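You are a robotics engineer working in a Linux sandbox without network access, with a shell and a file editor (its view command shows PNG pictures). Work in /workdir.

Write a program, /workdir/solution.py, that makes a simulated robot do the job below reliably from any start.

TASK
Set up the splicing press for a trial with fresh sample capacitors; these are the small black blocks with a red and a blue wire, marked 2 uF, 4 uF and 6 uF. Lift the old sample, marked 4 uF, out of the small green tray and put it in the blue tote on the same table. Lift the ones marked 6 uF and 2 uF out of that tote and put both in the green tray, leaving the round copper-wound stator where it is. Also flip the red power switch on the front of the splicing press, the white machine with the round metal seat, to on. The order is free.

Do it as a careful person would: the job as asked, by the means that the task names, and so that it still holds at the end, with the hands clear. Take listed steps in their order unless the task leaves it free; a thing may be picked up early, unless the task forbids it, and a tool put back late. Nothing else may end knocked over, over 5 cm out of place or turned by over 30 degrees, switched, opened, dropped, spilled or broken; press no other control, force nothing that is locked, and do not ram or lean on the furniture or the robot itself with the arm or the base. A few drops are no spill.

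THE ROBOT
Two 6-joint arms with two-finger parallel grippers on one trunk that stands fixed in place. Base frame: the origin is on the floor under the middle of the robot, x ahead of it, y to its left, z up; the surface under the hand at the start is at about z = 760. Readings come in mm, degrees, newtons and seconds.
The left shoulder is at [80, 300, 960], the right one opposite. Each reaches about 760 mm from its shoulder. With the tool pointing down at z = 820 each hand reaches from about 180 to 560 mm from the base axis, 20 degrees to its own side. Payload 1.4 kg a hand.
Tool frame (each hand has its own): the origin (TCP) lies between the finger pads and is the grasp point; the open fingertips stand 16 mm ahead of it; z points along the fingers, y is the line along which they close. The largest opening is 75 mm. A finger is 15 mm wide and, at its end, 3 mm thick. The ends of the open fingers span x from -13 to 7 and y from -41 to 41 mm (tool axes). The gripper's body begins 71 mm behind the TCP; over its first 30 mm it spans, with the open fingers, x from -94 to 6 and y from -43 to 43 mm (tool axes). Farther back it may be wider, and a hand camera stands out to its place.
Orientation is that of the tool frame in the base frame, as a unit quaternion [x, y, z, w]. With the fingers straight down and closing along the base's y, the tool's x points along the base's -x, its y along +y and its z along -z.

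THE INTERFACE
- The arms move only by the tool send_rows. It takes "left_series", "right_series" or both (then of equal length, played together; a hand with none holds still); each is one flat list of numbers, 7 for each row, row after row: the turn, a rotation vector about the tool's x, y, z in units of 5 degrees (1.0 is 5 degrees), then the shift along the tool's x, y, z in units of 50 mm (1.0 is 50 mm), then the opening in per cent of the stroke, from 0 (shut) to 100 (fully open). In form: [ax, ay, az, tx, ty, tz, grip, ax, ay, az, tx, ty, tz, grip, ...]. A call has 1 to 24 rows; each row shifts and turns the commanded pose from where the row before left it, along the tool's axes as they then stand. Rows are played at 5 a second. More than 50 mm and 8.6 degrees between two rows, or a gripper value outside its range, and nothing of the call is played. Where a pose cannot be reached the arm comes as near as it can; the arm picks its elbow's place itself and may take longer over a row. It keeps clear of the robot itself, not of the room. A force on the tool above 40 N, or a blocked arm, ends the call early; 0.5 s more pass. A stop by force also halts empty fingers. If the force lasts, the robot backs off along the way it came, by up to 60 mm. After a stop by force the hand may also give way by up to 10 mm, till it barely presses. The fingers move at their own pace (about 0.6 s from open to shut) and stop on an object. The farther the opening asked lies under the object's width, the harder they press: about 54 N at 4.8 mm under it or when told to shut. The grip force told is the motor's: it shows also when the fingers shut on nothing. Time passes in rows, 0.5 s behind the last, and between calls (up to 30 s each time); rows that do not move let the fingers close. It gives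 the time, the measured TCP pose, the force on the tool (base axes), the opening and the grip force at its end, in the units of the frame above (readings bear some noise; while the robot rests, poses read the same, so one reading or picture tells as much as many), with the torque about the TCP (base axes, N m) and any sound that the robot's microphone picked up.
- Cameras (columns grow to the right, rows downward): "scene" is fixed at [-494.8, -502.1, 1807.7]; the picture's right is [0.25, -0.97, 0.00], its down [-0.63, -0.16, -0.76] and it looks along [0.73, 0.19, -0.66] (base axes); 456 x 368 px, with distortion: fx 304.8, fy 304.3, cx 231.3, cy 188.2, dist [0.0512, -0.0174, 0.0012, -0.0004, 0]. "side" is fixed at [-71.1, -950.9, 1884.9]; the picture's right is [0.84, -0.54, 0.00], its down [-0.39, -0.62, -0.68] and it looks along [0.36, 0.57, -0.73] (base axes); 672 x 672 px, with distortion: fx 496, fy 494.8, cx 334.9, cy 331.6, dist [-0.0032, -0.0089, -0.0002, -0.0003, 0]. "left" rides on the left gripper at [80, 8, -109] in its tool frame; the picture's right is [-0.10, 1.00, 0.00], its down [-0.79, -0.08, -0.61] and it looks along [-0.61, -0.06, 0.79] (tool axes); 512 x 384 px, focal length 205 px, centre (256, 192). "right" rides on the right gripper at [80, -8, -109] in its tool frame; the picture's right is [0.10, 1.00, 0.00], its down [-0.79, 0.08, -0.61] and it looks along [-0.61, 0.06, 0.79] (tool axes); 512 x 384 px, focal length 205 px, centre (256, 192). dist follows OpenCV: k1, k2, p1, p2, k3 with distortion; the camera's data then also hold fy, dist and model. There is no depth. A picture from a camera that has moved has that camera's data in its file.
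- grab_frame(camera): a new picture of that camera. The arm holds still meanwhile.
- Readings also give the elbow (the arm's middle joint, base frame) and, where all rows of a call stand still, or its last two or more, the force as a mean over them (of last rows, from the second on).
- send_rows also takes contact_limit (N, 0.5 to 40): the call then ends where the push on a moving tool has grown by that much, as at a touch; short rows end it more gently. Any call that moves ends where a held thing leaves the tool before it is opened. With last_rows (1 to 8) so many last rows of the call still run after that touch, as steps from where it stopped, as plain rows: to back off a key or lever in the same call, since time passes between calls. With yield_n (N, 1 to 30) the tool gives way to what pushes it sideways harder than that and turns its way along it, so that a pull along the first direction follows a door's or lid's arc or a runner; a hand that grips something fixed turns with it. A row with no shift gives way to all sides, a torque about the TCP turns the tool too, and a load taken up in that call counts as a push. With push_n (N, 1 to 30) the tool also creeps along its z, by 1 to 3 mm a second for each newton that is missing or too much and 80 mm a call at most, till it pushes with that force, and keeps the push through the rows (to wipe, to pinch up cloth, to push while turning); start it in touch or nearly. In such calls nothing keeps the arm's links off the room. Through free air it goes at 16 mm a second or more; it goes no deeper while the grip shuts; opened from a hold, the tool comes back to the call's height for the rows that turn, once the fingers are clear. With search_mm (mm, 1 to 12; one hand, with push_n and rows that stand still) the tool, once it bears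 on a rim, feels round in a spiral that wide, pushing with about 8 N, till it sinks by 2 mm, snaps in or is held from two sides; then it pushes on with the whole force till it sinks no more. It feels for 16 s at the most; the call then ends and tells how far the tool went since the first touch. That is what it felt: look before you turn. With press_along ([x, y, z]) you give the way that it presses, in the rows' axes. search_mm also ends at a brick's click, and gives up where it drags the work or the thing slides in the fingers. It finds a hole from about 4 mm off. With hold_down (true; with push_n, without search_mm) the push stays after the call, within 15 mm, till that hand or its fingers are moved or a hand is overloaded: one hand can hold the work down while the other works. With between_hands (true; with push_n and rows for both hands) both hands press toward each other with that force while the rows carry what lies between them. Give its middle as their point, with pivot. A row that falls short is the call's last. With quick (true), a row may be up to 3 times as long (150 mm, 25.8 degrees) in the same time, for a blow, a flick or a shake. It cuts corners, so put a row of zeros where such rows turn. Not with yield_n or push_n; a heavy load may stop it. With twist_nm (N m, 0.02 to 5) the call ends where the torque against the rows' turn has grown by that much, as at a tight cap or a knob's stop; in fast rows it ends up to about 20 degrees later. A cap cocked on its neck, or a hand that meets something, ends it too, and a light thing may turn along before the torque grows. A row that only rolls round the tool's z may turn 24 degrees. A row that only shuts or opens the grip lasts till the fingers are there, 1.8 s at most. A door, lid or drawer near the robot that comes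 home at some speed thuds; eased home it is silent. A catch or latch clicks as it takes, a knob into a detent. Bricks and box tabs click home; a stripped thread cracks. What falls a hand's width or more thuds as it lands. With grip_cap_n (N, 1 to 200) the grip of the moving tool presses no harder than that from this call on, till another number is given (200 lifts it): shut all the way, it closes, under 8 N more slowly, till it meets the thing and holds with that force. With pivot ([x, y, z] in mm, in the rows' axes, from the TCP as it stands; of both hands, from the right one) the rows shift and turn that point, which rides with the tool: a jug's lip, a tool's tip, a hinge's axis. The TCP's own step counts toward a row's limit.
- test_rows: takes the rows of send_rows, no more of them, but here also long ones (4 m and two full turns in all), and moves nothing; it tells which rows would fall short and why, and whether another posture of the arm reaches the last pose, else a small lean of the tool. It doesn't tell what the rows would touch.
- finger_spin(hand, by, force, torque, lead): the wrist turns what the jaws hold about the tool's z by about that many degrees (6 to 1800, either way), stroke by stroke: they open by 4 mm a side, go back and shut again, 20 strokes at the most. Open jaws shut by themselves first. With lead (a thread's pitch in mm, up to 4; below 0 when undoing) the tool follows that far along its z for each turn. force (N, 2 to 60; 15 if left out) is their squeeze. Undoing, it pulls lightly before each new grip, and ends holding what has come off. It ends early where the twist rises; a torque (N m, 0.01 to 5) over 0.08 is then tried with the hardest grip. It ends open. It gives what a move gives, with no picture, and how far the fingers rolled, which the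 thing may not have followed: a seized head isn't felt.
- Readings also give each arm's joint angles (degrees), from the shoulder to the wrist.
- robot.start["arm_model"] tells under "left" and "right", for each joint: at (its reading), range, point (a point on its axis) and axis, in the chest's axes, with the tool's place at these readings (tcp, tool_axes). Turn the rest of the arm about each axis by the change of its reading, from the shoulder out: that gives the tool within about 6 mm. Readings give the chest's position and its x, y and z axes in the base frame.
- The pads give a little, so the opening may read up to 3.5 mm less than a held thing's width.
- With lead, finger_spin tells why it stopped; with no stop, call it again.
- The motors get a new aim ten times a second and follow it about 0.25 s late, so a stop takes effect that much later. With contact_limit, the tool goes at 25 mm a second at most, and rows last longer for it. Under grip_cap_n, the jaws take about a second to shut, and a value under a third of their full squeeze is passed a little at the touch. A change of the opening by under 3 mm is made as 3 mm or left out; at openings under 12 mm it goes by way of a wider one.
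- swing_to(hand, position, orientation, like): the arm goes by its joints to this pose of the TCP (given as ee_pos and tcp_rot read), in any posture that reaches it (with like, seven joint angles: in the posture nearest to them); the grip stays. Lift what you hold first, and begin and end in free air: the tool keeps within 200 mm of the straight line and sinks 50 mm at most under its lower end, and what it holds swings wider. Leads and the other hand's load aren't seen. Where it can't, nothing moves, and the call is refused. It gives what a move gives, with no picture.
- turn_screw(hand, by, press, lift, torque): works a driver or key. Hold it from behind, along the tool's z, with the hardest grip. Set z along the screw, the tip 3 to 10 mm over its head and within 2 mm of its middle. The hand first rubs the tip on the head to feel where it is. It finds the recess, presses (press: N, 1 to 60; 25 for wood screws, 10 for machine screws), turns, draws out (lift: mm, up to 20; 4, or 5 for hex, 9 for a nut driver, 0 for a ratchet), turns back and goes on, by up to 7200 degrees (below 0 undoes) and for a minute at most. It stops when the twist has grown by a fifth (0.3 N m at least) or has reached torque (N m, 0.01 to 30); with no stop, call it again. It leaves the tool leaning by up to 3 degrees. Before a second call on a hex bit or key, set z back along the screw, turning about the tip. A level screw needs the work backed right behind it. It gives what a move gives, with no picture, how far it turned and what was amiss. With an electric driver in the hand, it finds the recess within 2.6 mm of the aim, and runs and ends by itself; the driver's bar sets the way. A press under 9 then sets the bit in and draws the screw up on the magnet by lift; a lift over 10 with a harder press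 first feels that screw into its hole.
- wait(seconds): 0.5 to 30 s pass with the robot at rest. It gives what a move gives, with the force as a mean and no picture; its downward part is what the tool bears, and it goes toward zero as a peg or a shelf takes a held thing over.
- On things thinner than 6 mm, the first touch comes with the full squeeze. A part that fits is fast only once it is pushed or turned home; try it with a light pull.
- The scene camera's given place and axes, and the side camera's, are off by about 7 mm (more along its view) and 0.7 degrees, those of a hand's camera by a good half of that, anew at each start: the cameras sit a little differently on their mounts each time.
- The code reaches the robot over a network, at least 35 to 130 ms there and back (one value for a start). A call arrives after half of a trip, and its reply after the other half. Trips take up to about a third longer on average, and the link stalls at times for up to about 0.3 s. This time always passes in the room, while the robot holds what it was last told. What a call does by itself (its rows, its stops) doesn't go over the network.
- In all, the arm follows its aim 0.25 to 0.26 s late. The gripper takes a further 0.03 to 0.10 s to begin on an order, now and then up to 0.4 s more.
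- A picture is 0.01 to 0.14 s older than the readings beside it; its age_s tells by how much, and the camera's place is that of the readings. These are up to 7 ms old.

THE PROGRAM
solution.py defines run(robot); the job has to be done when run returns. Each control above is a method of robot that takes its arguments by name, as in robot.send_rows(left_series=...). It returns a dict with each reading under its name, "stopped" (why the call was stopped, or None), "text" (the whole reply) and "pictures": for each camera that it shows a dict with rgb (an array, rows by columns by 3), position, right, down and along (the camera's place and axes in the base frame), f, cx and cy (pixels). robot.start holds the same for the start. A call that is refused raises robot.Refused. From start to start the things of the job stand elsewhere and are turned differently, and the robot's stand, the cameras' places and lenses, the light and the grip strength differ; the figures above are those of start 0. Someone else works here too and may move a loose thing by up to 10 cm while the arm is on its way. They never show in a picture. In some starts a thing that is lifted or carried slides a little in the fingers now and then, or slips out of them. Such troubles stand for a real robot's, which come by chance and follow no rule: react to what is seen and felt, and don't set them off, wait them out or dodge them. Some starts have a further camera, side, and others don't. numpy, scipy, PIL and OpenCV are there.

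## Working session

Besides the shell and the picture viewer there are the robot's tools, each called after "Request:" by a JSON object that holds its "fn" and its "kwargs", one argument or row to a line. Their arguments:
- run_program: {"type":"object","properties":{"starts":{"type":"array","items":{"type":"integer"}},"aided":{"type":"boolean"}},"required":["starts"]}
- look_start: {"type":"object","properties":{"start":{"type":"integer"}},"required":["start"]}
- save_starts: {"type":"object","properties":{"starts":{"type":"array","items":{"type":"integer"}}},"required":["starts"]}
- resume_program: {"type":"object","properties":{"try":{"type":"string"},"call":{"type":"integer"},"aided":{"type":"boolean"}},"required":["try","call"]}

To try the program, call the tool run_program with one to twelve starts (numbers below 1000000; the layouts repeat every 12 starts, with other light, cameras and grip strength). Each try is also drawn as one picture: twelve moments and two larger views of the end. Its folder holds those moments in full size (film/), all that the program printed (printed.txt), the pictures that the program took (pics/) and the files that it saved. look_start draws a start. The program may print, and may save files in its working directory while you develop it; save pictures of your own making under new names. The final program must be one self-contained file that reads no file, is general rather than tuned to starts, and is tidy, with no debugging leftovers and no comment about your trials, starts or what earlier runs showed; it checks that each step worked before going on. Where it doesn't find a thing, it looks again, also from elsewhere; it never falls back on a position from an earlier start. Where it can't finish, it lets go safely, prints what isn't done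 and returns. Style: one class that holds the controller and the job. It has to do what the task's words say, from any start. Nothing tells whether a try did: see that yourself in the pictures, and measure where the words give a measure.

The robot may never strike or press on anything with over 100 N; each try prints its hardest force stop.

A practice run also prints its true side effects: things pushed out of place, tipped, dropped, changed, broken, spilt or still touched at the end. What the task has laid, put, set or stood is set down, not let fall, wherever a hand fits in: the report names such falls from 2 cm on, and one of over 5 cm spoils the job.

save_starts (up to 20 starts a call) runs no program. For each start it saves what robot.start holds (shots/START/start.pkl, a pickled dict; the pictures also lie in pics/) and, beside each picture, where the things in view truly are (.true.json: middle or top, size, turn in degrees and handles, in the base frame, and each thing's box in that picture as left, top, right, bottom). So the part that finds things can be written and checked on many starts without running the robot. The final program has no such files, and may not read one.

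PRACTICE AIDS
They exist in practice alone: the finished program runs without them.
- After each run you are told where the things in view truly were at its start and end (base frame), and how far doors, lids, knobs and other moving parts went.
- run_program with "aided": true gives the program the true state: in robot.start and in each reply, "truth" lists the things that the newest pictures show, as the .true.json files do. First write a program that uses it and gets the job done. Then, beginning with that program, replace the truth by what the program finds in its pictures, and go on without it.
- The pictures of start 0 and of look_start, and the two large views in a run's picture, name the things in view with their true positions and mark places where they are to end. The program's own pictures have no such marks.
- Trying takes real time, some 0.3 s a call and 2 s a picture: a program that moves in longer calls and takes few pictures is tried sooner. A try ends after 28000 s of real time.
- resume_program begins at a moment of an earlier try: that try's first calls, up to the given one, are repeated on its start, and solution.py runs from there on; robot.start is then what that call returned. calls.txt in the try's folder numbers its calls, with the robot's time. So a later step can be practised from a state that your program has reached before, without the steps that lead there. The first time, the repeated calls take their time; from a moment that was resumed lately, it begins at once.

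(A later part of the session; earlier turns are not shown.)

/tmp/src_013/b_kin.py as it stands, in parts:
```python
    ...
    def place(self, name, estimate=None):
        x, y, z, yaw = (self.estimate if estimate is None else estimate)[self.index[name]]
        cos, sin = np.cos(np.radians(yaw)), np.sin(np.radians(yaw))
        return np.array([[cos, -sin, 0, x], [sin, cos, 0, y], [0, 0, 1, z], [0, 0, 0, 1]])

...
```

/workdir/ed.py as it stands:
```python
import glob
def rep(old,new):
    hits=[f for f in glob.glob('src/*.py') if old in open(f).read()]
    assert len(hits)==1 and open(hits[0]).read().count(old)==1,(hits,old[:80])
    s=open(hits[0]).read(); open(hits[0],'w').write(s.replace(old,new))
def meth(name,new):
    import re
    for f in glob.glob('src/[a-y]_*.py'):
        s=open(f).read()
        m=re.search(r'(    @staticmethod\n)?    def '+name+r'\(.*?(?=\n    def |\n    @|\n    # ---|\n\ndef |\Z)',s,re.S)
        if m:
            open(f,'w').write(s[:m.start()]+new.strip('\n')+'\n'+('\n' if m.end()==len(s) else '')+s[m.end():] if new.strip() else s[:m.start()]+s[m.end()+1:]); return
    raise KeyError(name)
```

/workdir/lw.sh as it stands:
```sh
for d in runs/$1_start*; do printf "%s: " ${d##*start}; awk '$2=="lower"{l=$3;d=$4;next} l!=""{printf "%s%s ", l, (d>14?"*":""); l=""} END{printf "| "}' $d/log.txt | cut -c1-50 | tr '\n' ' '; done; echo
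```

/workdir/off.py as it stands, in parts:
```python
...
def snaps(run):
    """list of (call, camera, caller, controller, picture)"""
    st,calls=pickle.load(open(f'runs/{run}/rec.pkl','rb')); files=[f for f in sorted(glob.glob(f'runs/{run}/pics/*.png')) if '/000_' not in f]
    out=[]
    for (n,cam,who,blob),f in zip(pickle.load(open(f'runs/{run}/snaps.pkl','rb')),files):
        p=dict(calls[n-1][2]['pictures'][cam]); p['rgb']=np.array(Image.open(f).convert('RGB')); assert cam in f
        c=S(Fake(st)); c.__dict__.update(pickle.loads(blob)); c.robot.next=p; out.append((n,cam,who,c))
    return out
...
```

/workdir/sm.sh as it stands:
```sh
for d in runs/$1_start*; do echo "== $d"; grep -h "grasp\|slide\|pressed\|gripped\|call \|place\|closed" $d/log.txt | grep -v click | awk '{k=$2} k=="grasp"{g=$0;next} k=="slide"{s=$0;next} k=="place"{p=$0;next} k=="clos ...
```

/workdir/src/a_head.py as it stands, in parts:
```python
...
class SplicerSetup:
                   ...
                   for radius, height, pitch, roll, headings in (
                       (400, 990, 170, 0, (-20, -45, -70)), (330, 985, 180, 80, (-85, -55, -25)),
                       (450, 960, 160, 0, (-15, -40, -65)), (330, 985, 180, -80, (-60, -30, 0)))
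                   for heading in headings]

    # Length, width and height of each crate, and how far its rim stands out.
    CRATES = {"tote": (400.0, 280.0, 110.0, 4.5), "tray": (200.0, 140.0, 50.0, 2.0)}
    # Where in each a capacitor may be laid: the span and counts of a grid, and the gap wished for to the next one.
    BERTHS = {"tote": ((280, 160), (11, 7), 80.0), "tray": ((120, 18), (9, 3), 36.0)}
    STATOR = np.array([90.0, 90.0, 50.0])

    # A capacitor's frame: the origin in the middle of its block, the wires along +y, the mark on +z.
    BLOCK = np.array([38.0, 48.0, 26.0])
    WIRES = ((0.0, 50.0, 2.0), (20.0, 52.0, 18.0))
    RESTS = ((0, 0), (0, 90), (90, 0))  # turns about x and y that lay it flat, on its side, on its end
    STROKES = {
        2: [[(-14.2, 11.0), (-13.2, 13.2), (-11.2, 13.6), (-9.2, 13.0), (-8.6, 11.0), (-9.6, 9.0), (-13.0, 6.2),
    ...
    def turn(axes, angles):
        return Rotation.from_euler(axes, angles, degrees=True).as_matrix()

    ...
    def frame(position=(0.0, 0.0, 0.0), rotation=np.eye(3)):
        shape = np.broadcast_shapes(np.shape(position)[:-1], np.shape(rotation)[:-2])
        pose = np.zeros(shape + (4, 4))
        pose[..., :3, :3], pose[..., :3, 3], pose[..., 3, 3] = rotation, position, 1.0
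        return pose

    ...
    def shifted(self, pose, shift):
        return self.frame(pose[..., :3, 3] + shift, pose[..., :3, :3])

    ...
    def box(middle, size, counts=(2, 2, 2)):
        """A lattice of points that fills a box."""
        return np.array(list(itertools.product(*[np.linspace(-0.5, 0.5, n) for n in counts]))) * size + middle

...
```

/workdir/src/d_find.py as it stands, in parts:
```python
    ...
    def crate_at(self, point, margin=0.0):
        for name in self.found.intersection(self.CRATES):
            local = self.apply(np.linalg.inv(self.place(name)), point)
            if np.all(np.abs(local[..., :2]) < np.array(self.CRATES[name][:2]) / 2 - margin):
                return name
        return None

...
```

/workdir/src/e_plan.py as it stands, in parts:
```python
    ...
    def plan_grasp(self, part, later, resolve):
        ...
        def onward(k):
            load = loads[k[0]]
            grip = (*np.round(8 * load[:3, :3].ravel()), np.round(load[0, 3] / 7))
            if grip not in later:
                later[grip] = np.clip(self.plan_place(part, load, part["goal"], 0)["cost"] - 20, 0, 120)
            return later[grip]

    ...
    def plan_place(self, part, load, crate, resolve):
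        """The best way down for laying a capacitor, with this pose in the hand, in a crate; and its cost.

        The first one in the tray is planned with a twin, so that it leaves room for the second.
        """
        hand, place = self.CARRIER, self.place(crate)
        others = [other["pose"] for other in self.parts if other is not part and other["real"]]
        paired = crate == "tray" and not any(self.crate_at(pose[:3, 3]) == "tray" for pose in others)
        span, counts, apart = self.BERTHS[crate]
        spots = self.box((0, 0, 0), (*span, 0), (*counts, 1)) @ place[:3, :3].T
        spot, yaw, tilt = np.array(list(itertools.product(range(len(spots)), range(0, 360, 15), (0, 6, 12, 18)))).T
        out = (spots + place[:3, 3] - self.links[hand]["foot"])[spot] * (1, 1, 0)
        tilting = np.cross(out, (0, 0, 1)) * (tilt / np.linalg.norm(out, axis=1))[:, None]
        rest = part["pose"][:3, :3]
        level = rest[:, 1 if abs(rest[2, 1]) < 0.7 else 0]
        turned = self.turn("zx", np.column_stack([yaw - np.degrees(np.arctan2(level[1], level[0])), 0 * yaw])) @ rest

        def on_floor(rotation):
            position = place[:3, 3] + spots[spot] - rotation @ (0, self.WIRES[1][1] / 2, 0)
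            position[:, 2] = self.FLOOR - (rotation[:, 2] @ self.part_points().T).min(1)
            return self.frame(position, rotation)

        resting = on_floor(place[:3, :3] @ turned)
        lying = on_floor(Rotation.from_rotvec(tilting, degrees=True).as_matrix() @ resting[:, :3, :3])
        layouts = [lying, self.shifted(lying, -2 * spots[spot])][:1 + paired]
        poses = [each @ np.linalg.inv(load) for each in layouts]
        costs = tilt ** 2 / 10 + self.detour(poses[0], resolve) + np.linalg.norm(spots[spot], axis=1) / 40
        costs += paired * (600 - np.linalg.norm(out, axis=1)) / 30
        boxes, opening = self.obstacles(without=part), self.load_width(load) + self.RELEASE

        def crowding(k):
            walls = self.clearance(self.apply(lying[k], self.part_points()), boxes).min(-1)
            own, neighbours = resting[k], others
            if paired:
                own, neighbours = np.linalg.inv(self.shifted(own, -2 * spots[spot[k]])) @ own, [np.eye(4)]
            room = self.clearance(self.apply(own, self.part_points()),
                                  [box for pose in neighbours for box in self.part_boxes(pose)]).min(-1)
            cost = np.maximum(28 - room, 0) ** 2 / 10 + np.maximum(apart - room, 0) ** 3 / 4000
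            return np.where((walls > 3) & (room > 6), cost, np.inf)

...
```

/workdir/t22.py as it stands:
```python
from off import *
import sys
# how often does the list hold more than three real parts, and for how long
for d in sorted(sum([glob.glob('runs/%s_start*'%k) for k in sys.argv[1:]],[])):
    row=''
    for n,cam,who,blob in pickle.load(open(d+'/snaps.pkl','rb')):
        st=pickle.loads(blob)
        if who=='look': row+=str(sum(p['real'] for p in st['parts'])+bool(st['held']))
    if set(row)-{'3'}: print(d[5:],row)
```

Request:
{"fn": "run_program", "kwargs": {
  "starts": [500,501,502,503,504,505,506,508,509,510,511,517]
}}

```text
start 500: the program ran to its end; ended at 170 s after 130 calls; force stops 0; side effects: none; picture: runs/016_start500/film.png
truly, at the start (base frame, mm): box capacitor middle [538.0, -391.0, 777.0], turned 135.0 degrees; blue tote top [326.0, -586.0, 764.0], turned -141.0 degrees; box capacitor middle [270.0, -600.0, 777.0], turned -147.0 degrees; green pass tray top [546.0, -376.0, 764.0], turned 135.0 degrees; box capacitor middle [396.0, -500.0, 777.0], turned -144.0 degrees; splicing press power switch middle [628.0, 30.0, 1238.0], turned to -0.0 degrees (shut 0.0, open 50.0); unspliced stator middle [264.0, -700.0, 792.0], turned -141.0 degrees; tote middle [326.0, -586.0, 815.0], turned -141.0 degrees
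truly, at the end (base frame, mm): box capacitor middle [378.0, -605.0, 777.0], turned -141.0 degrees; blue tote top [326.0, -586.0, 764.0], turned -141.0 degrees; box capacitor middle [563.0, -402.0, 777.0], turned -43.0 degrees; green pass tray top [545.0, -377.0, 764.0], turned 135.0 degrees; box capacitor middle [526.0, -350.0, 777.0], turned -43.0 degrees; splicing press power switch middle [628.0, 30.0, 1252.0], turned to 50.0 degrees (shut 0.0, open 50.0); tote middle [326.0, -586.0, 815.0], turned -141.0 degrees; unspliced stator middle [264.0, -700.0, 792.0], turned -141.0 degrees
truly, parts that move: splicing press power switch turns from 0 (shut) to 50 (open) degrees: -0 at the start, -0 to 50 on the way, 50 at the end; zero button slides from 0 (shut) to 4 (open) mm: -0 at the start, -0 to -0 on the way, -0 at the end; splice button slides from 0 (shut) to 4 (open) mm: -0 at the start, -0 to -0 on the way, -0 at the end; crimping ram slides from 0 (shut) to 45 (open) mm: -0 at the start, -0 to -0 on the way, -0 at the end; stroke button slides from 0 (shut) to 4 (open) mm: -0 at the start, -0 to -0 on the way, -0 at the end; terminal press power switch turns from 0 (shut) to 50 (open) degrees: -0 at the start, -0 to -0 on the way, -0 at the end
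Done: the samples are exchanged and the press is on.

start 501: the program ran to its end; ended at 154 s after 114 calls; force stops 0; side effects: none; picture: runs/016_start501/film.png
truly, at the start (base frame, mm): box capacitor middle [570.0, -356.0, 777.0], turned 135.0 degrees; blue tote top [348.0, -629.0, 764.0], turned 48.0 degrees; box capacitor middle [401.0, -607.0, 777.0], turned 42.0 degrees; green pass tray top [577.0, -342.0, 764.0], turned 135.0 degrees; box capacitor middle [293.0, -726.0, 777.0], turned 45.0 degrees; splicing press power switch middle [698.0, -41.0, 1238.0], turned to -0.0 degrees (shut 0.0, open 50.0); tote middle [348.0, -629.0, 815.0], turned 48.0 degrees; unspliced stator middle [391.0, -507.0, 792.0], turned 48.0 degrees
truly, at the end (base frame, mm): box capacitor middle [329.0, -648.0, 777.0], turned 48.0 degrees; blue tote top [348.0, -629.0, 764.0], turned 48.0 degrees; box capacitor middle [555.0, -320.0, 777.0], turned 140.0 degrees; green pass tray top [577.0, -342.0, 764.0], turned 135.0 degrees; box capacitor middle [606.0, -379.0, 777.0], turned 134.0 degrees; splicing press power switch middle [698.0, -41.0, 1252.0], turned to 50.0 degrees (shut 0.0, open 50.0); tote middle [348.0, -629.0, 815.0], turned 48.0 degrees; unspliced stator middle [391.0, -507.0, 792.0], turned 48.0 degrees
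truly, parts that move: splicing press power switch turns from 0 (shut) to 50 (open) degrees: -0 at the start, -0 to 50 on the way, 50 at the end; splice button slides from 0 (shut) to 4 (open) mm: -0 at the start, -0 to -0 on the way, -0 at the end; zero button slides from 0 (shut) to 4 (open) mm: -0 at the start, -0 to -0 on the way, -0 at the end; crimping ram slides from 0 (shut) to 45 (open) mm: -0 at the start, -0 to -0 on the way, -0 at the end; stroke button slides from 0 (shut) to 4 (open) mm: -0 at the start, -0 to -0 on the way, -0 at the end; terminal press power switch turns from 0 (shut) to 50 (open) degrees: -0 at the start, -0 to -0 on the way, -0 at the end
Done: the samples are exchanged and the press is on.

start 502: the program ran to its end; ended at 177 s after 128 calls; force stops 0; side effects: none; picture: runs/016_start502/film.png
truly, at the start (base frame, mm): box capacitor middle [436.0, -359.0, 777.0], turned 135.0 degrees; blue tote top [284.0, -670.0, 764.0], turned 143.0 degrees; box capacitor middle [256.0, -619.0, 777.0], turned 137.0 degrees; green pass tray top [443.0, -345.0, 764.0], turned 135.0 degrees; box capacitor middle [385.0, -716.0, 777.0], turned 140.0 degrees; splicing press power switch middle [628.0, -41.0, 1238.0], turned to -0.0 degrees (shut 0.0, open 50.0); green pass tray middle [443.0, -345.0, 785.0], turned 135.0 degrees; tote middle [284.0, -670.0, 815.0], turned 143.0 degrees; zero button middle [538.0, -142.0, 1245.0], slid to -0.0 (shut 0.0, open 4.0); unspliced stator middle [158.0, -637.0, 792.0], turned 143.0 degrees
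truly, at the end (base frame, mm): box capacitor middle [290.0, -705.0, 777.0], turned -37.0 degrees; blue tote top [284.0, -670.0, 764.0], turned 143.0 degrees; box capacitor middle [423.0, -321.0, 777.0], turned 132.0 degrees; green pass tray top [443.0, -345.0, 764.0], turned 135.0 degrees; box capacitor middle [467.0, -366.0, 777.0], turned -46.0 degrees; splicing press power switch middle [628.0, -41.0, 1252.0], turned to 50.0 degrees (shut 0.0, open 50.0); unspliced stator middle [158.0, -637.0, 792.0], turned 143.0 degrees; tote middle [284.0, -670.0, 815.0], turned 143.0 degrees; green pass tray middle [443.0, -345.0, 785.0], turned 135.0 degrees
truly, parts that move: splicing press power switch turns from 0 (shut) to 50 (open) degrees: -0 at the start, -0 to 50 on the way, 50 at the end; zero button slides from 0 (shut) to 4 (open) mm: -0 at the start, -0 to -0 on the way, -0 at the end; splice button slides from 0 (shut) to 4 (open) mm: -0 at the start, -0 to -0 on the way, -0 at the end; stroke button slides from 0 (shut) to 4 (open) mm: -0 at the start, -0 to -0 on the way, -0 at the end; terminal press power switch turns from 0 (shut) to 50 (open) degrees: -0 at the start, -0 to -0 on the way, -0 at the end; crimping ram slides from 0 (shut) to 45 (open) mm: -0 at the start, -0 to -0 on the way, -0 at the end
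A capacitor is not as it was; choosing anew.
Done: the samples are exchanged and the press is on.

start 503: the program ran to its end; ended at 213 s after 159 calls; force stops 0; side effects: none; picture: runs/016_start503/film.png
truly, at the start (base frame, mm): box capacitor middle [570.0, -422.0, 777.0], turned 135.0 degrees; blue tote top [408.0, -648.0, 764.0], turned 135.0 degrees; box capacitor middle [388.0, -594.0, 777.0], turned 129.0 degrees; green pass tray top [577.0, -408.0, 764.0], turned 135.0 degrees; box capacitor middle [502.0, -708.0, 777.0], turned 132.0 degrees; splicing press power switch middle [663.0, -5.0, 1238.0], turned to -0.0 degrees (shut 0.0, open 50.0); unspliced stator middle [288.0, -599.0, 792.0], turned 135.0 degrees; tote middle [408.0, -648.0, 815.0], turned 135.0 degrees
truly, at the end (base frame, mm): box capacitor middle [416.0, -680.0, 777.0], turned -45.0 degrees; blue tote top [408.0, -648.0, 764.0], turned 135.0 degrees; box capacitor middle [600.0, -431.0, 777.0], turned 132.0 degrees; green pass tray top [577.0, -408.0, 764.0], turned 135.0 degrees; box capacitor middle [536.0, -384.0, 777.0], turned 135.0 degrees; splicing press power switch middle [663.0, -5.0, 1252.0], turned to 50.0 degrees (shut 0.0, open 50.0); unspliced stator middle [288.0, -599.0, 792.0], turned 135.0 degrees; tote middle [408.0, -648.0, 815.0], turned 135.0 degrees
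truly, parts that move: splicing press power switch turns from 0 (shut) to 50 (open) degrees: -0 at the start, -0 to 50 on the way, 50 at the end; zero button slides from 0 (shut) to 4 (open) mm: -0 at the start, -0 to -0 on the way, -0 at the end; splice button slides from 0 (shut) to 4 (open) mm: -0 at the start, -0 to -0 on the way, -0 at the end; crimping ram slides from 0 (shut) to 45 (open) mm: -0 at the start, -0 to -0 on the way, -0 at the end; stroke button slides from 0 (shut) to 4 (open) mm: -0 at the start, -0 to -0 on the way, -0 at the end; terminal press power switch turns from 0 (shut) to 50 (open) degrees: -0 at the start, -0 to -0 on the way, -0 at the end
A capacitor is not as it was; choosing anew.
Done: the samples are exchanged and the press is on.

start 504: the program ran to its end; ended at 191 s after 136 calls; force stops 0; side effects: none; picture: runs/016_start504/film.png
truly, at the start (base frame, mm): box capacitor middle [447.0, -369.0, 777.0], turned 135.0 degrees; blue tote top [275.0, -622.0, 764.0], turned 35.0 degrees; box capacitor middle [332.0, -611.0, 777.0], turned 29.0 degrees; green pass tray top [454.0, -355.0, 764.0], turned 135.0 degrees; box capacitor middle [199.0, -703.0, 777.0], turned 32.0 degrees; splicing press power switch middle [663.0, -76.0, 1238.0], turned to -0.0 degrees (shut 0.0, open 50.0); green pass tray middle [454.0, -355.0, 785.0], turned 135.0 degrees; unspliced stator middle [345.0, -512.0, 792.0], turned 35.0 degrees; crimping ram middle [674.0, -222.0, 1001.0], slid to -0.0 (shut 0.0, open 45.0); tote middle [275.0, -622.0, 815.0], turned 35.0 degrees; zero button middle [573.0, -177.0, 1245.0], slid to -0.0 (shut 0.0, open 4.0)
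truly, at the end (base frame, mm): box capacitor middle [222.0, -592.0, 777.0], turned -131.0 degrees; blue tote top [275.0, -622.0, 764.0], turned 35.0 degrees; box capacitor middle [475.0, -374.0, 777.0], turned -16.0 degrees; green pass tray top [454.0, -355.0, 764.0], turned 135.0 degrees; box capacitor middle [425.0, -314.0, 777.0], turned -14.0 degrees; splicing press power switch middle [663.0, -76.0, 1252.0], turned to 50.0 degrees (shut 0.0, open 50.0); tote middle [275.0, -622.0, 815.0], turned 35.0 degrees; unspliced stator middle [345.0, -512.0, 792.0], turned 35.0 degrees; green pass tray middle [454.0, -355.0, 785.0], turned 135.0 degrees
truly, parts that move: splicing press power switch turns from 0 (shut) to 50 (open) degrees: -0 at the start, -0 to 50 on the way, 50 at the end; crimping ram slides from 0 (shut) to 45 (open) mm: -0 at the start, -0 to -0 on the way, -0 at the end; zero button slides from 0 (shut) to 4 (open) mm: -0 at the start, -0 to -0 on the way, -0 at the end; splice button slides from 0 (shut) to 4 (open) mm: -0 at the start, -0 to -0 on the way, -0 at the end; stroke button slides from 0 (shut) to 4 (open) mm: -0 at the start, -0 to -0 on the way, -0 at the end; terminal press power switch turns from 0 (shut) to 50 (open) degrees: -0 at the start, -0 to -0 on the way, -0 at the end
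A capacitor is not as it was; choosing anew.
Done: the samples are exchanged and the press is on.

start 505: the program ran to its end; ended at 155 s after 112 calls; force stops 0; side effects: none; picture: runs/016_start505/film.png
truly, at the start (base frame, mm): box capacitor middle [564.0, -487.0, 777.0], turned 135.0 degrees; blue tote top [338.0, -602.0, 764.0], turned -40.0 degrees; box capacitor middle [363.0, -655.0, 777.0], turned -46.0 degrees; green pass tray top [571.0, -473.0, 764.0], turned 135.0 degrees; box capacitor middle [239.0, -551.0, 777.0], turned -43.0 degrees; splicing press power switch middle [663.0, -76.0, 1238.0], turned to -0.0 degrees (shut 0.0, open 50.0); tote middle [338.0, -602.0, 815.0], turned -40.0 degrees; unspliced stator middle [462.0, -641.0, 792.0], turned -40.0 degrees
truly, at the end (base frame, mm): box capacitor middle [348.0, -544.0, 777.0], turned 140.0 degrees; blue tote top [338.0, -602.0, 764.0], turned -40.0 degrees; box capacitor middle [533.0, -441.0, 777.0], turned 89.0 degrees; green pass tray top [571.0, -473.0, 764.0], turned 135.0 degrees; box capacitor middle [579.0, -502.0, 777.0], turned 75.0 degrees; splicing press power switch middle [663.0, -76.0, 1252.0], turned to 50.0 degrees (shut 0.0, open 50.0); tote middle [338.0, -602.0, 815.0], turned -40.0 degrees; unspliced stator middle [462.0, -641.0, 792.0], turned -40.0 degrees
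truly, parts that move: splicing press power switch turns from 0 (shut) to 50 (open) degrees: -0 at the start, -0 to 50 on the way, 50 at the end; splice button slides from 0 (shut) to 4 (open) mm: -0 at the start, -0 to -0 on the way, -0 at the end; zero button slides from 0 (shut) to 4 (open) mm: -0 at the start, -0 to -0 on the way, -0 at the end; crimping ram slides from 0 (shut) to 45 (open) mm: -0 at the start, -0 to -0 on the way, -0 at the end; stroke button slides from 0 (shut) to 4 (open) mm: -0 at the start, -0 to -0 on the way, -0 at the end; terminal press power switch turns from 0 (shut) to 50 (open) degrees: -0 at the start, -0 to -0 on the way, -0 at the end
Done: the samples are exchanged and the press is on.

start 506: the program ran to its end; ended at 196 s after 136 calls; force stops 0; side effects: none; picture: runs/016_start506/film.png
truly, at the start (base frame, mm): box capacitor middle [524.0, -447.0, 777.0], turned 135.0 degrees; blue tote top [332.0, -629.0, 764.0], turned 148.0 degrees; box capacitor middle [300.0, -581.0, 777.0], turned 143.0 degrees; green pass tray top [532.0, -433.0, 764.0], turned 135.0 degrees; box capacitor middle [437.0, -666.0, 777.0], turned 145.0 degrees; splicing press power switch middle [663.0, -76.0, 1238.0], turned to -0.0 degrees (shut 0.0, open 50.0); unspliced stator middle [204.0, -609.0, 792.0], turned 148.0 degrees; tote middle [332.0, -629.0, 815.0], turned 148.0 degrees; green pass tray middle [532.0, -433.0, 785.0], turned 135.0 degrees
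truly, at the end (base frame, mm): box capacitor middle [341.0, -666.0, 777.0], turned -32.0 degrees; blue tote top [332.0, -629.0, 764.0], turned 148.0 degrees; box capacitor middle [551.0, -456.0, 777.0], turned -31.0 degrees; green pass tray top [532.0, -433.0, 764.0], turned 135.0 degrees; box capacitor middle [494.0, -404.0, 777.0], turned 136.0 degrees; splicing press power switch middle [663.0, -76.0, 1252.0], turned to 50.0 degrees (shut 0.0, open 50.0); unspliced stator middle [204.0, -609.0, 792.0], turned 148.0 degrees; tote middle [332.0, -629.0, 815.0], turned 148.0 degrees
truly, parts that move: splicing press power switch turns from 0 (shut) to 50 (open) degrees: -0 at the start, -0 to 50 on the way, 50 at the end; splice button slides from 0 (shut) to 4 (open) mm: -0 at the start, -0 to -0 on the way, -0 at the end; zero button slides from 0 (shut) to 4 (open) mm: -0 at the start, -0 to -0 on the way, -0 at the end; crimping ram slides from 0 (shut) to 45 (open) mm: -0 at the start, -0 to -0 on the way, -0 at the end; stroke button slides from 0 (shut) to 4 (open) mm: -0 at the start, -0 to -0 on the way, -0 at the end; terminal press power switch turns from 0 (shut) to 50 (open) degrees: -0 at the start, -0 to -0 on the way, -0 at the end
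A capacitor is not as it was; choosing anew.
Done: the samples are exchanged and the press is on.

start 508: the program ran to its end; ended at 163 s after 119 calls; force stops 0; side effects: none; picture: runs/016_start508/film.png
truly, at the start (base frame, mm): box capacitor middle [519.0, -442.0, 777.0], turned 135.0 degrees; blue tote top [285.0, -660.0, 764.0], turned 130.0 degrees; box capacitor middle [269.0, -604.0, 777.0], turned 124.0 degrees; green pass tray top [527.0, -428.0, 764.0], turned 135.0 degrees; box capacitor middle [374.0, -727.0, 777.0], turned 127.0 degrees; splicing press power switch middle [628.0, -41.0, 1238.0], turned to -0.0 degrees (shut 0.0, open 50.0); unspliced stator middle [169.0, -601.0, 792.0], turned 130.0 degrees; tote middle [285.0, -660.0, 815.0], turned 130.0 degrees; green pass tray middle [527.0, -428.0, 785.0], turned 135.0 degrees
truly, at the end (base frame, mm): box capacitor middle [311.0, -677.0, 777.0], turned -50.0 degrees; blue tote top [285.0, -660.0, 764.0], turned 130.0 degrees; box capacitor middle [547.0, -450.0, 777.0], turned 132.0 degrees; green pass tray top [527.0, -429.0, 764.0], turned 135.0 degrees; box capacitor middle [495.0, -399.0, 777.0], turned 135.0 degrees; splicing press power switch middle [628.0, -41.0, 1252.0], turned to 50.0 degrees (shut 0.0, open 50.0); unspliced stator middle [169.0, -601.0, 792.0], turned 130.0 degrees; tote middle [285.0, -660.0, 815.0], turned 130.0 degrees
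truly, parts that move: splicing press power switch turns from 0 (shut) to 50 (open) degrees: -0 at the start, -0 to 50 on the way, 50 at the end; splice button slides from 0 (shut) to 4 (open) mm: -0 at the start, -0 to -0 on the way, -0 at the end; zero button slides from 0 (shut) to 4 (open) mm: -0 at the start, -0 to -0 on the way, -0 at the end; crimping ram slides from 0 (shut) to 45 (open) mm: -0 at the start, -0 to -0 on the way, -0 at the end; stroke button slides from 0 (shut) to 4 (open) mm: -0 at the start, -0 to -0 on the way, -0 at the end; terminal press power switch turns from 0 (shut) to 50 (open) degrees: -0 at the start, -0 to -0 on the way, -0 at the end
Done: the samples are exchanged and the press is on.

start 509: the program ran to its end; ended at 162 s after 117 calls; force stops 0; side effects: none; picture: runs/016_start509/film.png
truly, at the start (base frame, mm): box capacitor middle [492.0, -434.0, 777.0], turned 135.0 degrees; blue tote top [244.0, -668.0, 764.0], turned -41.0 degrees; box capacitor middle [268.0, -721.0, 777.0], turned -46.0 degrees; green pass tray top [500.0, -420.0, 764.0], turned 135.0 degrees; box capacitor middle [146.0, -616.0, 777.0], turned -44.0 degrees; splicing press power switch middle [628.0, -111.0, 1238.0], turned to -0.0 degrees (shut 0.0, open 50.0); tote middle [244.0, -668.0, 815.0], turned -41.0 degrees; unspliced stator middle [368.0, -708.0, 792.0], turned -41.0 degrees; green pass tray middle [500.0, -420.0, 785.0], turned 135.0 degrees
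truly, at the end (base frame, mm): box capacitor middle [258.0, -611.0, 777.0], turned 19.0 degrees; blue tote top [244.0, -668.0, 764.0], turned -41.0 degrees; box capacitor middle [515.0, -443.0, 777.0], turned 134.0 degrees; green pass tray top [499.0, -420.0, 764.0], turned 135.0 degrees; box capacitor middle [457.0, -396.0, 777.0], turned 136.0 degrees; splicing press power switch middle [628.0, -111.0, 1252.0], turned to 50.0 degrees (shut 0.0, open 50.0); tote middle [244.0, -668.0, 815.0], turned -41.0 degrees; unspliced stator middle [368.0, -708.0, 792.0], turned -41.0 degrees
truly, parts that move: splicing press power switch turns from 0 (shut) to 50 (open) degrees: -0 at the start, -0 to 50 on the way, 50 at the end; splice button slides from 0 (shut) to 4 (open) mm: -0 at the start, -0 to -0 on the way, -0 at the end; zero button slides from 0 (shut) to 4 (open) mm: -0 at the start, -0 to -0 on the way, -0 at the end; crimping ram slides from 0 (shut) to 45 (open) mm: -0 at the start, -0 to -0 on the way, -0 at the end; stroke button slides from 0 (shut) to 4 (open) mm: -0 at the start, -0 to -0 on the way, -0 at the end; terminal press power switch turns from 0 (shut) to 50 (open) degrees: -0 at the start, -0 to -0 on the way, -0 at the end
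Done: the samples are exchanged and the press is on.

start 510: the program ran to its end; ended at 179 s after 139 calls; force stops 0; side effects: none; picture: runs/016_start510/film.png
truly, at the start (base frame, mm): box capacitor middle [466.0, -319.0, 777.0], turned 135.0 degrees; blue tote top [375.0, -649.0, 764.0], turned 39.0 degrees; box capacitor middle [431.0, -634.0, 777.0], turned 33.0 degrees; green pass tray top [474.0, -304.0, 764.0], turned 135.0 degrees; box capacitor middle [306.0, -736.0, 777.0], turned 36.0 degrees; splicing press power switch middle [663.0, -5.0, 1238.0], turned to -0.0 degrees (shut 0.0, open 50.0); green pass tray middle [474.0, -304.0, 785.0], turned 135.0 degrees; unspliced stator middle [436.0, -534.0, 792.0], turned 39.0 degrees; crimping ram middle [674.0, -151.0, 1001.0], slid to -0.0 (shut 0.0, open 45.0); tote middle [375.0, -649.0, 815.0], turned 39.0 degrees; zero button middle [573.0, -107.0, 1245.0], slid to -0.0 (shut 0.0, open 4.0)
truly, at the end (base frame, mm): box capacitor middle [358.0, -661.0, 777.0], turned 39.0 degrees; blue tote top [375.0, -649.0, 764.0], turned 39.0 degrees; box capacitor middle [490.0, -330.0, 777.0], turned 133.0 degrees; green pass tray top [473.0, -305.0, 764.0], turned 135.0 degrees; box capacitor middle [438.0, -277.0, 777.0], turned 135.0 degrees; splicing press power switch middle [663.0, -5.0, 1252.0], turned to 50.0 degrees (shut 0.0, open 50.0); tote middle [375.0, -649.0, 815.0], turned 39.0 degrees; unspliced stator middle [436.0, -534.0, 792.0], turned 39.0 degrees
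truly, parts that move: splicing press power switch turns from 0 (shut) to 50 (open) degrees: -0 at the start, -0 to 50 on the way, 50 at the end; crimping ram slides from 0 (shut) to 45 (open) mm: -0 at the start, -0 to -0 on the way, -0 at the end; zero button slides from 0 (shut) to 4 (open) mm: -0 at the start, -0 to -0 on the way, -0 at the end; splice button slides from 0 (shut) to 4 (open) mm: -0 at the start, -0 to -0 on the way, -0 at the end; stroke button slides from 0 (shut) to 4 (open) mm: -0 at the start, -0 to -0 on the way, -0 at the end; terminal press power switch turns from 0 (shut) to 50 (open) degrees: -0 at the start, -0 to -0 on the way, -0 at the end
A capacitor is not as it was; choosing anew.
Done: the samples are exchanged and the press is on.

start 511: the program ran to its end; ended at 312 s after 220 calls; force stops 0; side effects: none; picture: runs/016_start511/film.png
truly, at the start (base frame, mm): box capacitor middle [591.0, -335.0, 777.0], turned 135.0 degrees; blue tote top [337.0, -619.0, 764.0], turned 113.0 degrees; box capacitor middle [339.0, -562.0, 777.0], turned 107.0 degrees; green pass tray top [599.0, -321.0, 764.0], turned 135.0 degrees; box capacitor middle [401.0, -710.0, 777.0], turned 110.0 degrees; splicing press power switch middle [698.0, -41.0, 1238.0], turned to -0.0 degrees (shut 0.0, open 50.0); unspliced stator middle [244.0, -528.0, 792.0], turned 113.0 degrees; tote middle [337.0, -619.0, 815.0], turned 113.0 degrees
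truly, at the end (base frame, mm): box capacitor middle [296.0, -666.0, 777.0], turned -67.0 degrees; blue tote top [337.0, -619.0, 764.0], turned 113.0 degrees; box capacitor middle [618.0, -348.0, 777.0], turned 133.0 degrees; green pass tray top [598.0, -321.0, 764.0], turned 135.0 degrees; box capacitor middle [569.0, -293.0, 777.0], turned 107.0 degrees; splicing press power switch middle [698.0, -41.0, 1252.0], turned to 50.0 degrees (shut 0.0, open 50.0); unspliced stator middle [244.0, -528.0, 792.0], turned 113.0 degrees; tote middle [337.0, -619.0, 815.0], turned 113.0 degrees
truly, parts that move: splicing press power switch turns from 0 (shut) to 50 (open) degrees: -0 at the start, -0 to 50 on the way, 50 at the end; zero button slides from 0 (shut) to 4 (open) mm: -0 at the start, -0 to -0 on the way, -0 at the end; splice button slides from 0 (shut) to 4 (open) mm: -0 at the start, -0 to -0 on the way, -0 at the end; crimping ram slides from 0 (shut) to 45 (open) mm: -0 at the start, -0 to -0 on the way, -0 at the end; stroke button slides from 0 (shut) to 4 (open) mm: -0 at the start, -0 to -0 on the way, -0 at the end; terminal press power switch turns from 0 (shut) to 50 (open) degrees: -0 at the start, -0 to -0 on the way, -0 at the end
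Looking again: there is no room for the hand.
Looking again: there is no room for the hand.
Looking again: there is no room for the hand.
Done: the samples are exchanged and the press is on.

start 517: the program ran to its end; ended at 199 s after 136 calls; force stops 0; side effects: none; picture: runs/016_start517/film.png
truly, at the start (base frame, mm): box capacitor middle [564.0, -487.0, 777.0], turned 135.0 degrees; blue tote top [338.0, -602.0, 764.0], turned -40.0 degrees; box capacitor middle [363.0, -655.0, 777.0], turned -46.0 degrees; green pass tray top [571.0, -473.0, 764.0], turned 135.0 degrees; box capacitor middle [239.0, -551.0, 777.0], turned -43.0 degrees; splicing press power switch middle [663.0, -76.0, 1238.0], turned to -0.0 degrees (shut 0.0, open 50.0); green pass tray middle [571.0, -473.0, 785.0], turned 135.0 degrees; crimping ram middle [674.0, -222.0, 1001.0], slid to -0.0 (shut 0.0, open 45.0); tote middle [338.0, -602.0, 815.0], turned -40.0 degrees; unspliced stator middle [462.0, -641.0, 792.0], turned -40.0 degrees; zero button middle [573.0, -177.0, 1245.0], slid to -0.0 (shut 0.0, open 4.0)
truly, at the end (base frame, mm): box capacitor middle [336.0, -597.0, 777.0], turned 139.0 degrees; blue tote top [338.0, -602.0, 764.0], turned -40.0 degrees; box capacitor middle [580.0, -501.0, 777.0], turned 59.0 degrees; green pass tray top [570.0, -472.0, 764.0], turned 135.0 degrees; box capacitor middle [530.0, -429.0, 777.0], turned 109.0 degrees; splicing press power switch middle [663.0, -76.0, 1252.0], turned to 50.0 degrees (shut 0.0, open 50.0); tote middle [338.0, -602.0, 815.0], turned -40.0 degrees; unspliced stator middle [462.0, -641.0, 792.0], turned -40.0 degrees
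truly, parts that move: splicing press power switch turns from 0 (shut) to 50 (open) degrees: -0 at the start, -0 to 50 on the way, 50 at the end; crimping ram slides from 0 (shut) to 45 (open) mm: -0 at the start, -0 to -0 on the way, -0 at the end; zero button slides from 0 (shut) to 4 (open) mm: -0 at the start, -0 to -0 on the way, -0 at the end; splice button slides from 0 (shut) to 4 (open) mm: -0 at the start, -0 to -0 on the way, -0 at the end; stroke button slides from 0 (shut) to 4 (open) mm: -0 at the start, -0 to -0 on the way, -0 at the end; terminal press power switch turns from 0 (shut) to 50 (open) degrees: -0 at the start, -0 to -0 on the way, -0 at the end
A capacitor is not as it was; choosing anew.
Done: the samples are exchanged and the press is on.
```

```bash
cd /workdir && sh lw.sh 016; python t22.py 016; sh sm.sh 016 | sed -n '/511/,/517/p' | cut -c1-110; grep -v "settle\|search" runs/016_start511/log.txt | sed "s/{.*}//" | cut -c1-110 | awk '$1>84 && $1<150' | grep -v "part \[ *[23]" | head -50
```

```text
500: -1.2 2.5 -3.3 |  501: 1.4 -1.1 -2.3 |  502: 6.4* 7.6 2.3* |  503: 0.5 4.4* 1.0 |  504: 4.1* -0.3 0.6 |  505: -1.6 -0.4 1.1 |  506: -0.7 0.4 -0.2 |  508: 2.3* -0.5 0.2 |  509: -0.7 -1.2 -0.7 |  510: 7.2* -0.2 1.4* |  511: 6.0* 6.8* -0.5 4.1* |  517: -1.6 -0.7 -1.7 |  
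016_start517 332223333333333333333
== runs/016_start511
 43.6 grasp 42.5 0.0 [ 0 -30 0 0 -9 30] [-49.3 -34.5] w 37.3 [ 0.4 -0.5 -1.4]
 65.2 place 5.8 [-28 53.3] 270 0 [0 0]
 90.3 grasp 24.6 23.2 [ 0 -30 0 0 0 30] [-20.5 27.1] w 37.0 [-0.4 -0 -1.1]
129.7 place 7.1 [-84 -53.3] 345 0 [0 0]
149.8 slide 0.4 8.0 [ -6.5 -24.1 0 ] [270 0 -12 -0 -0]
173.0 slide 1.1 14.1 [-25 0 0] [330 0 -12 -0 -0]
208.8 slide 1.4 9.9 [24.1 6.5 0 ] [300 0 -12 -0 -0]
233.2 grasp 16.6 21.4 [ 0 -30 0 0 -9 30] [0 0] w 37.3 [-1.4 1.9 -0.5]
251.2 place 84.6 [-30 9] 75 18 [-49.8 -33.9]
270.6 grasp 13.8 8.8 [ 0 -30 0 0 0 30] [0 0] w 37.3 [-0.4 -0.6 0.4]
290.6 place 23.0 [45 9] 60 6 [-45.2 -39.7]
== runs/016_start517
 85.0 view 58 right [ 406.2 -703.8 930.1]  #14
 85.0      part [ 404.6 -704.2 776.5] yaw 109 up 1.0 m0.74 a0.75 s1.00 q2.36 MW 2 True
 85.0 grasp 18.4 23.2 [ 0. -30.  0.  0.  0. 30.] [-15.1 20.3]
 90.3 view 62 right [ 423.5 -702.9 822.6]  #15
 90.3      part [ 411.1 -706.3 775.6] yaw 111 up 1.0 m0.75 a0.90 s1.00 q2.52 MW 2 True
 90.3 grasp 24.6 23.2 [ 0. -30.  0.  0.  0. 30.] [-20.5 27.1]
 98.5   closed [-0.4 -0. -1.1]
 98.5 gripped 37.0 56.8
101.9 travel (0, 0, 1.0) 0.0
105.2 travel (0, 0, 1.0) 0.0
106.9 travel (0, 0, 1.0) 0.0
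108.6 view 77 right [ 265.4 -460.7 1058.3]  #16
108.6 view 77 right [ 172.2 -536. 1058.2]  #17
108.6 view 77 right [ 315.7 -354.6 1057.1]  #18
108.6 travel (0, 0, 1.0) 0.0
111.4 travel (0, 0, 1.0) 0.0
113.1 travel (0, 0, 1.0) 0.0
114.8 view 84 right [ 263.6 -460.5 1057.4]  #19
114.8 view 84 right [ 315. -356. 1057.6]  #20
114.8 view 84 right [ 168.7 -533.1 1057.4]  #21
114.8 travel (0, 0, 1.0) 0.0
117.7 travel (0, 0, 1.0) 0.0
119.4 travel (0, 0, 1.0) 0.0
121.1 view 91 right [ 263.7 -463.5 1057.8]  #22
121.1 view 91 right [ 168.9 -533.9 1057.5]  #23
121.1 view 91 right [ 316.4 -358. 1057.9]  #24
121.1 place 6.4 [-84. -53.3] 345 0 [0. 0.]
121.1 travel (0, 0, 1.0) 0.0
126.1 view 93 right [ 419.7 -685.1 929.3]  #25
126.1 place 6.8 [-84. -53.3] 345 0 [0. 0.]
129.7 view 96 right [ 425.9 -690.6 831.1]  #26
129.7 place 7.1 [-84. -53.3] 345 0 [0. 0.]
133.1   lower 11.9 5.6 [-0.2 0.3 0.9]
133.9   lower 6.8 7.5 [-1.3 1.7 1.5]
134.7   lower 6.8 14.5 [0.2 0.5 4. ]
139.6 view 105 right [ 418.7 -687.4 917.6]  #27
139.6      part [ 418.8 -673.1 776.2] yaw 8 up 1.0 m0.65 a0.79 s1.00 q2.31 MW 2 True
139.6 grasp 61.2 3.2 [180. -20. -14. 14.  9. 30.] [0. 0.]
139.6 slide 0.0 8.3 [ -6.5 -24.1  0. ] [270.  0. -12. -0. -0.]
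139.6 travel (0, 0, 1.0) 0.0
144.0 view 107 right [ 366. -558.8 923.9]  #28
144.0      part [ 441.6 -693.9 777. ] yaw -84 up 1.0 m0.79 a0.89 s0.58 q1.48  None True
144.0 grasp 70.5 3.2 [180. -20. -14. 14.  9. 30.] [0. 0.]
144.0 slide 0.2 8.0 [ -6.5 -24.1  0. ] [270.  0. -12. -0. -0.]
149.8 view 111 right [ 364.8 -551.1 840.9]  #29
149.8 grasp 76.5 3.2 [180. -20. -14. 14.  9. 30.] [0. 0.]
149.8 slide 0.4 8.0 [ -6.5 -24.1  0. ] [270.  0. -12. -0. -0.]
```

```bash
cd /workdir && cat > t26.py <<'E'
from off import *
import sys
# placing in a tray that stands farther out
for run in sys.argv[1:]:
    L=[s[3] for s in snaps(run) if s[3].held and s[3].held['goal']=='tray']
    c=L[0]; loads=[L[0].held['load'],L[-1].held['load']]; held=c.held; e0=c.estimate.copy(); p0=list(c.parts)
    o=c.place('tray')[:2,3]-c.links['right']['foot'][:2]; r=np.linalg.norm(o); row=[]
    for R in (r,525,540,555,570):
        c.estimate=e0.copy(); c.parts=list(p0)
        for k in('tray','press'): c.estimate[c.index[k][:2]]+=o*(R/r-1)
        s=''
        for load in loads:
            p=c.plan_place(held,load,'tray',0); s+=' %.0f'%p['cost']
            if 'way' not in p: break
            P=p['way'][0]@load; s+='(%.0f)'%np.degrees(np.arccos(min(1,abs(P[2,2]))))
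            y=np.degrees(np.arctan2(P[1,0],P[0,0]))
            c.parts.append(dict(held,pose=c.frame((*P[:2,3],777),c.turn('z',y))))
        row.append('%.0f:%s'%(R,s))
    print(run,' | '.join(row),flush=True)
E
(python t26.py 016_start511 016_start501 016_start503 016_start505 016_start500) > /tmp/a.txt & (python t26.py 016_start502 016_start504 016_start506 016_start508 016_start517) > /tmp/b.txt; wait; cat /tmp/a.txt /tmp/b.txt
```

```text
016_start511 547: inf | 525: inf | 540: inf | 555: inf | 570: inf
016_start501 522: 21(6) 13(6) | 525: 22(6) 15(6) | 540: 25(18) 18(12) | 555: 25(18) 26(12) | 570: 25(18) 36(18)
016_start503 533: 10(6) 11(0) | 525: 15(6) 11(0) | 540: 11(6) 11(0) | 555: 12(12) 11(0) | 570: 19(12) 41(12)
016_start505 542: 48(12) 41(6) | 525: 50(12) 160(18) | 540: 50(12) 99(18) | 555: 45(12) 46(12) | 570: 45(18) 46(12)
016_start500 496: 17(6) 26(12) | 525: 32(12) 47(18) | 540: 34(12) 55(18) | 555: 87(18) 96(18) | 570: 91(18) 166(18)
016_start502 391: 15(6) 7(6) | 525: 14(12) 7(6) | 540: 14(12) 9(6) | 555: 16(12) 14(6) | 570: 20(18) 8(0)
016_start504 399: 26(0) 23(0) | 525: 3(0) 15(0) | 540: 5(0) 15(0) | 555: 6(6) 15(0) | 570: 7(6) 16(6)
016_start506 480: 25(0) 10(0) | 525: 17(6) 21(6) | 540: 17(12) 27(6) | 555: 16(12) 10(0) | 570: 22(12) 39(12)
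016_start508 488: 11(6) 10(0) | 525: 13(6) 10(0) | 540: 13(12) 21(12) | 555: 17(12) 33(12) | 570: 22(18) 41(12)
016_start517 542: 43(12) 47(0) | 525: 51(12) 129(0) | 540: 43(12) 47(0) | 555: 46(12) 47(0) | 570: 40(18) 36(0)
```

```bash
cd /workdir && cat > t27.py <<'E'
from off import *
L=snaps('016_start511')
for n,cam,who,c in L:
    if 'tray' in c.found and n<130: print(n,who,bool(c.held),c.estimate[c.index['tray']],c.estimate[c.index['press']],[(p['pose'][:3,3].round().tolist()) for p in c.parts if p['real'] and c.crate_at(p['pose'][:3,3])!='tote'])
c=[s[3] for s in L if s[3].held and s[3].held['goal']=='tray'][0]
print(c.held['load'].round(2).tolist())
def choose(costs,raters):
    costs=np.array(costs); k=np.arange(len(costs))
    for f,b in raters[:3]:
        costs[k]+=np.concatenate([f(k[i:i+200]) for i in range(0,len(k),200)]) if len(k) else 0; k=k[np.isfinite(costs[k])]; print(len(k),costs.min())
    return 0,np.inf
c.choose=choose
c.plan_place(c.held,c.held['load'],'tray',0)
c.found.discard('press'); c.plan_place(c.held,c.held['load'],'tray',0)
E
python t27.py
```

```text
29 look False [ 606.3 -312.2  759.9  134.8] [ 713.3  -46.5 1243.7 -135.1] [[620.0, -314.0, 777.0]]
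32 look False [ 609.  -312.1  759.9  135. ] [ 714.7  -45.8 1243.2 -134.9] [[620.0, -309.0, 777.0]]
42 look True [ 607.9 -313.6  760.   134.9] [ 714.3  -46.6 1243.5 -134.9] []
45 look True [ 606.9 -312.6  760.   134.4] [ 714.1  -47.2 1242.4 -135.2] []
55 look False [ 606.8 -312.7  760.   134.4] [ 714.   -47.2 1242.4 -135.2] []
58 look False [ 606.6 -312.6  760.   134.3] [ 714.   -47.3 1242.4 -135.2] []
62 look False [ 606.7 -312.6  760.   134.3] [ 714.   -47.3 1242.4 -135.2] []
72 survey True [ 606.5 -312.8  760.   134.3] [ 713.9  -47.4 1242.5 -135.2] []
74 survey True [ 606.5 -312.8  760.   134.3] [ 713.9  -47.4 1242.5 -135.2] []
76 survey True [ 606.5 -312.8  760.   134.3] [ 713.9  -47.4 1242.5 -135.2] []
77 survey True [ 606.5 -312.8  760.   134.3] [ 713.9  -47.4 1242.5 -135.2] []
79 survey True [ 604.8 -313.4  759.9  134.9] [ 713.7  -47.5 1242.5 -135.3] []
81 survey True [ 604.8 -313.4  759.9  134.9] [ 713.7  -47.5 1242.5 -135.3] []
83 survey True [ 604.8 -313.4  759.9  134.9] [ 713.7  -47.5 1242.5 -135.3] []
84 survey True [ 604.8 -313.4  759.9  134.9] [ 713.7  -47.5 1242.5 -135.3] []
86 survey True [ 605.  -313.4  759.8  135.1] [ 713.6  -47.6 1242.5 -135.3] []
88 survey True [ 605.  -313.4  759.8  135.1] [ 713.6  -47.6 1242.5 -135.3] []
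90 survey True [ 605.  -313.4  759.8  135.1] [ 713.6  -47.6 1242.5 -135.3] []
91 survey True [ 605.  -313.4  759.8  135.1] [ 713.6  -47.6 1242.5 -135.3] []
93 look True [ 605.7 -312.8  759.8  134.9] [ 713.5  -47.7 1242.6 -135.3] []
96 look True [ 605.6 -312.9  759.8  134.9] [ 713.5  -47.7 1242.6 -135.3] []
105 look False [ 605.8 -313.1  759.8  134.9] [ 713.5  -47.7 1242.6 -135.3] []
107 look False [ 605.8 -313.1  759.8  134.9] [ 713.5  -47.7 1242.6 -135.3] []
111 look False [ 605.8 -313.   759.8  134.9] [ 713.5  -47.7 1242.6 -135.3] []
120 look False [ 605.8 -313.   759.8  134.9] [ 713.5  -47.7 1242.6 -135.3] []
122 look False [ 605.8 -313.1  759.8  134.9] [ 713.5  -47.7 1242.6 -135.3] []
125 look False [ 606.  -312.5  759.8  134.9] [ 713.5  -47.7 1242.6 -135.3] []
[[0.0, 0.87, -0.5, -4.34], [1.0, 0.0, 0.0, 0.0], [0.0, -0.5, -0.87, 9.88], [0.0, 0.0, 0.0, 1.0]]
604 1.6189086891244995
223 4.664707414688538
1 168.95396588395784
633 1.6189086891244995
236 4.664707414688538
105 9.685373716284623
```

```bash
cd /workdir && cp -r src /tmp/src_016 && cat > e.py <<'E'
from ed import *
rep('''        spots = self.box((0, 0, 0), (*span, 0), (*counts, 1)) @ place[:3, :3].T
''','''        grid = self.box((0, 0, 0), (*span, 0), (*counts, 1))
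        pairs = [(spot, spot * (-2, across, 0)) for across in (-2, 0)[:1 + paired] for spot in grid if across or spot[1]]
        spots, to_twin = np.swapaxes(pairs, 0, 1) @ place[:3, :3].T
''')
rep('self.shifted(lying, -2 * spots[spot])','self.shifted(lying, to_twin[spot])')
rep('self.shifted(own, -2 * spots[spot[k]])','self.shifted(own, to_twin[spot[k]])')
rep('((120, 18), (9, 3), 36.0)','((120, 36), (9, 5), 36.0)')
rep('np.round(load[0, 3] / 7))','*np.round(load[:3, 3] / 5))')
E
python e.py; time ( (python t26.py 016_start511 016_start501 016_start503 016_start505 016_start500) > /tmp/a.txt & (python t26.py 016_start502 016_start504 016_start506 016_start508 016_start517) > /tmp/b.txt; wait; cat /tmp/a.txt /tmp/b.txt )
```

```text
016_start511 547: 51(18) 71(12) | 525: 51(18) 70(12) | 540: 51(18) 70(12) | 555: 51(18) 75(18) | 570: 51(18) 75(18)
016_start501 522: 10(6) 16(0) | 525: 10(6) 16(0) | 540: 14(6) 16(0) | 555: 14(12) 16(0) | 570: 18(12) 20(6)
016_start503 533: 10(6) 11(0) | 525: 15(6) 11(0) | 540: 11(6) 11(0) | 555: 12(12) 11(0) | 570: 17(12) 11(0)
016_start505 542: 43(18) 16(0) | 525: 42(12) 10(0) | 540: 43(18) 15(0) | 555: 45(18) 21(6) | 570: 45(18) 29(12)
016_start500 496: 17(6) 26(12) | 525: 32(12) 47(18) | 540: 34(12) 55(18) | 555: 71(18) inf | 570: 91(18) 166(18)
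016_start502 391: 9(6) 8(0) | 525: 6(6) 8(0) | 540: 11(6) 8(0) | 555: 11(12) 8(0) | 570: 16(12) 8(0)
016_start504 399: 19(0) 19(0) | 525: 3(0) 15(0) | 540: 5(0) 15(0) | 555: 6(6) 15(0) | 570: 7(6) 16(6)
016_start506 480: 17(0) 10(0) | 525: 17(6) 21(6) | 540: 15(6) 10(0) | 555: 15(12) 10(0) | 570: 17(12) 12(6)
016_start508 488: 6(0) 10(0) | 525: 8(6) 10(0) | 540: 11(12) 10(0) | 555: 14(12) 10(0) | 570: 22(18) 15(6)
016_start517 542: 42(18) 28(6) | 525: 32(12) 17(0) | 540: 42(18) 28(6) | 555: 44(18) 30(6) | 570: 40(18) 36(0)
real	0m8.723s
user	0m15.517s
sys	0m0.710s
```

```bash
cd /workdir && cat > e.py <<'E'
from ed import *
rep('((120, 36), (9, 5), 36.0)','((120, 72), (9, 9), 36.0)')
E
python e.py; time ( (python t26.py 016_start511 016_start501 016_start503 016_start505 016_start500) > /tmp/a.txt & (python t26.py 016_start502 016_start504 016_start506 016_start508 016_start517) > /tmp/b.txt; wait; cat /tmp/a.txt /tmp/b.txt )
```

```text
016_start511 547: 51(18) 71(12) | 525: 51(18) 70(12) | 540: 51(18) 70(12) | 555: 51(18) 75(18) | 570: 51(18) 75(18)
016_start501 522: 10(6) 16(0) | 525: 10(6) 16(0) | 540: 14(6) 16(0) | 555: 14(12) 16(0) | 570: 18(12) 20(6)
016_start503 533: 10(6) 11(0) | 525: 15(6) 11(0) | 540: 11(6) 11(0) | 555: 12(12) 11(0) | 570: 17(12) 11(0)
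016_start505 542: 43(18) 16(0) | 525: 42(12) 10(0) | 540: 43(18) 15(0) | 555: 45(18) 21(6) | 570: 45(18) 29(12)
016_start500 496: 17(6) 26(12) | 525: 32(12) 47(18) | 540: 34(12) 55(18) | 555: 71(18) inf | 570: 91(18) 166(18)
016_start502 391: 9(6) 8(0) | 525: 6(6) 8(0) | 540: 11(6) 8(0) | 555: 11(12) 8(0) | 570: 16(12) 8(0)
016_start504 399: 19(0) 19(0) | 525: 3(0) 15(0) | 540: 5(0) 15(0) | 555: 6(6) 15(0) | 570: 7(6) 16(6)
016_start506 480: 17(0) 10(0) | 525: 17(6) 21(6) | 540: 15(6) 10(0) | 555: 15(12) 10(0) | 570: 17(12) 12(6)
016_start508 488: 6(0) 10(0) | 525: 8(6) 10(0) | 540: 11(12) 10(0) | 555: 14(12) 10(0) | 570: 22(18) 15(6)
016_start517 542: 42(18) 28(6) | 525: 32(12) 17(0) | 540: 42(18) 28(6) | 555: 44(18) 30(6) | 570: 40(18) 36(0)
real	0m13.057s
user	0m23.099s
sys	0m0.583s
```

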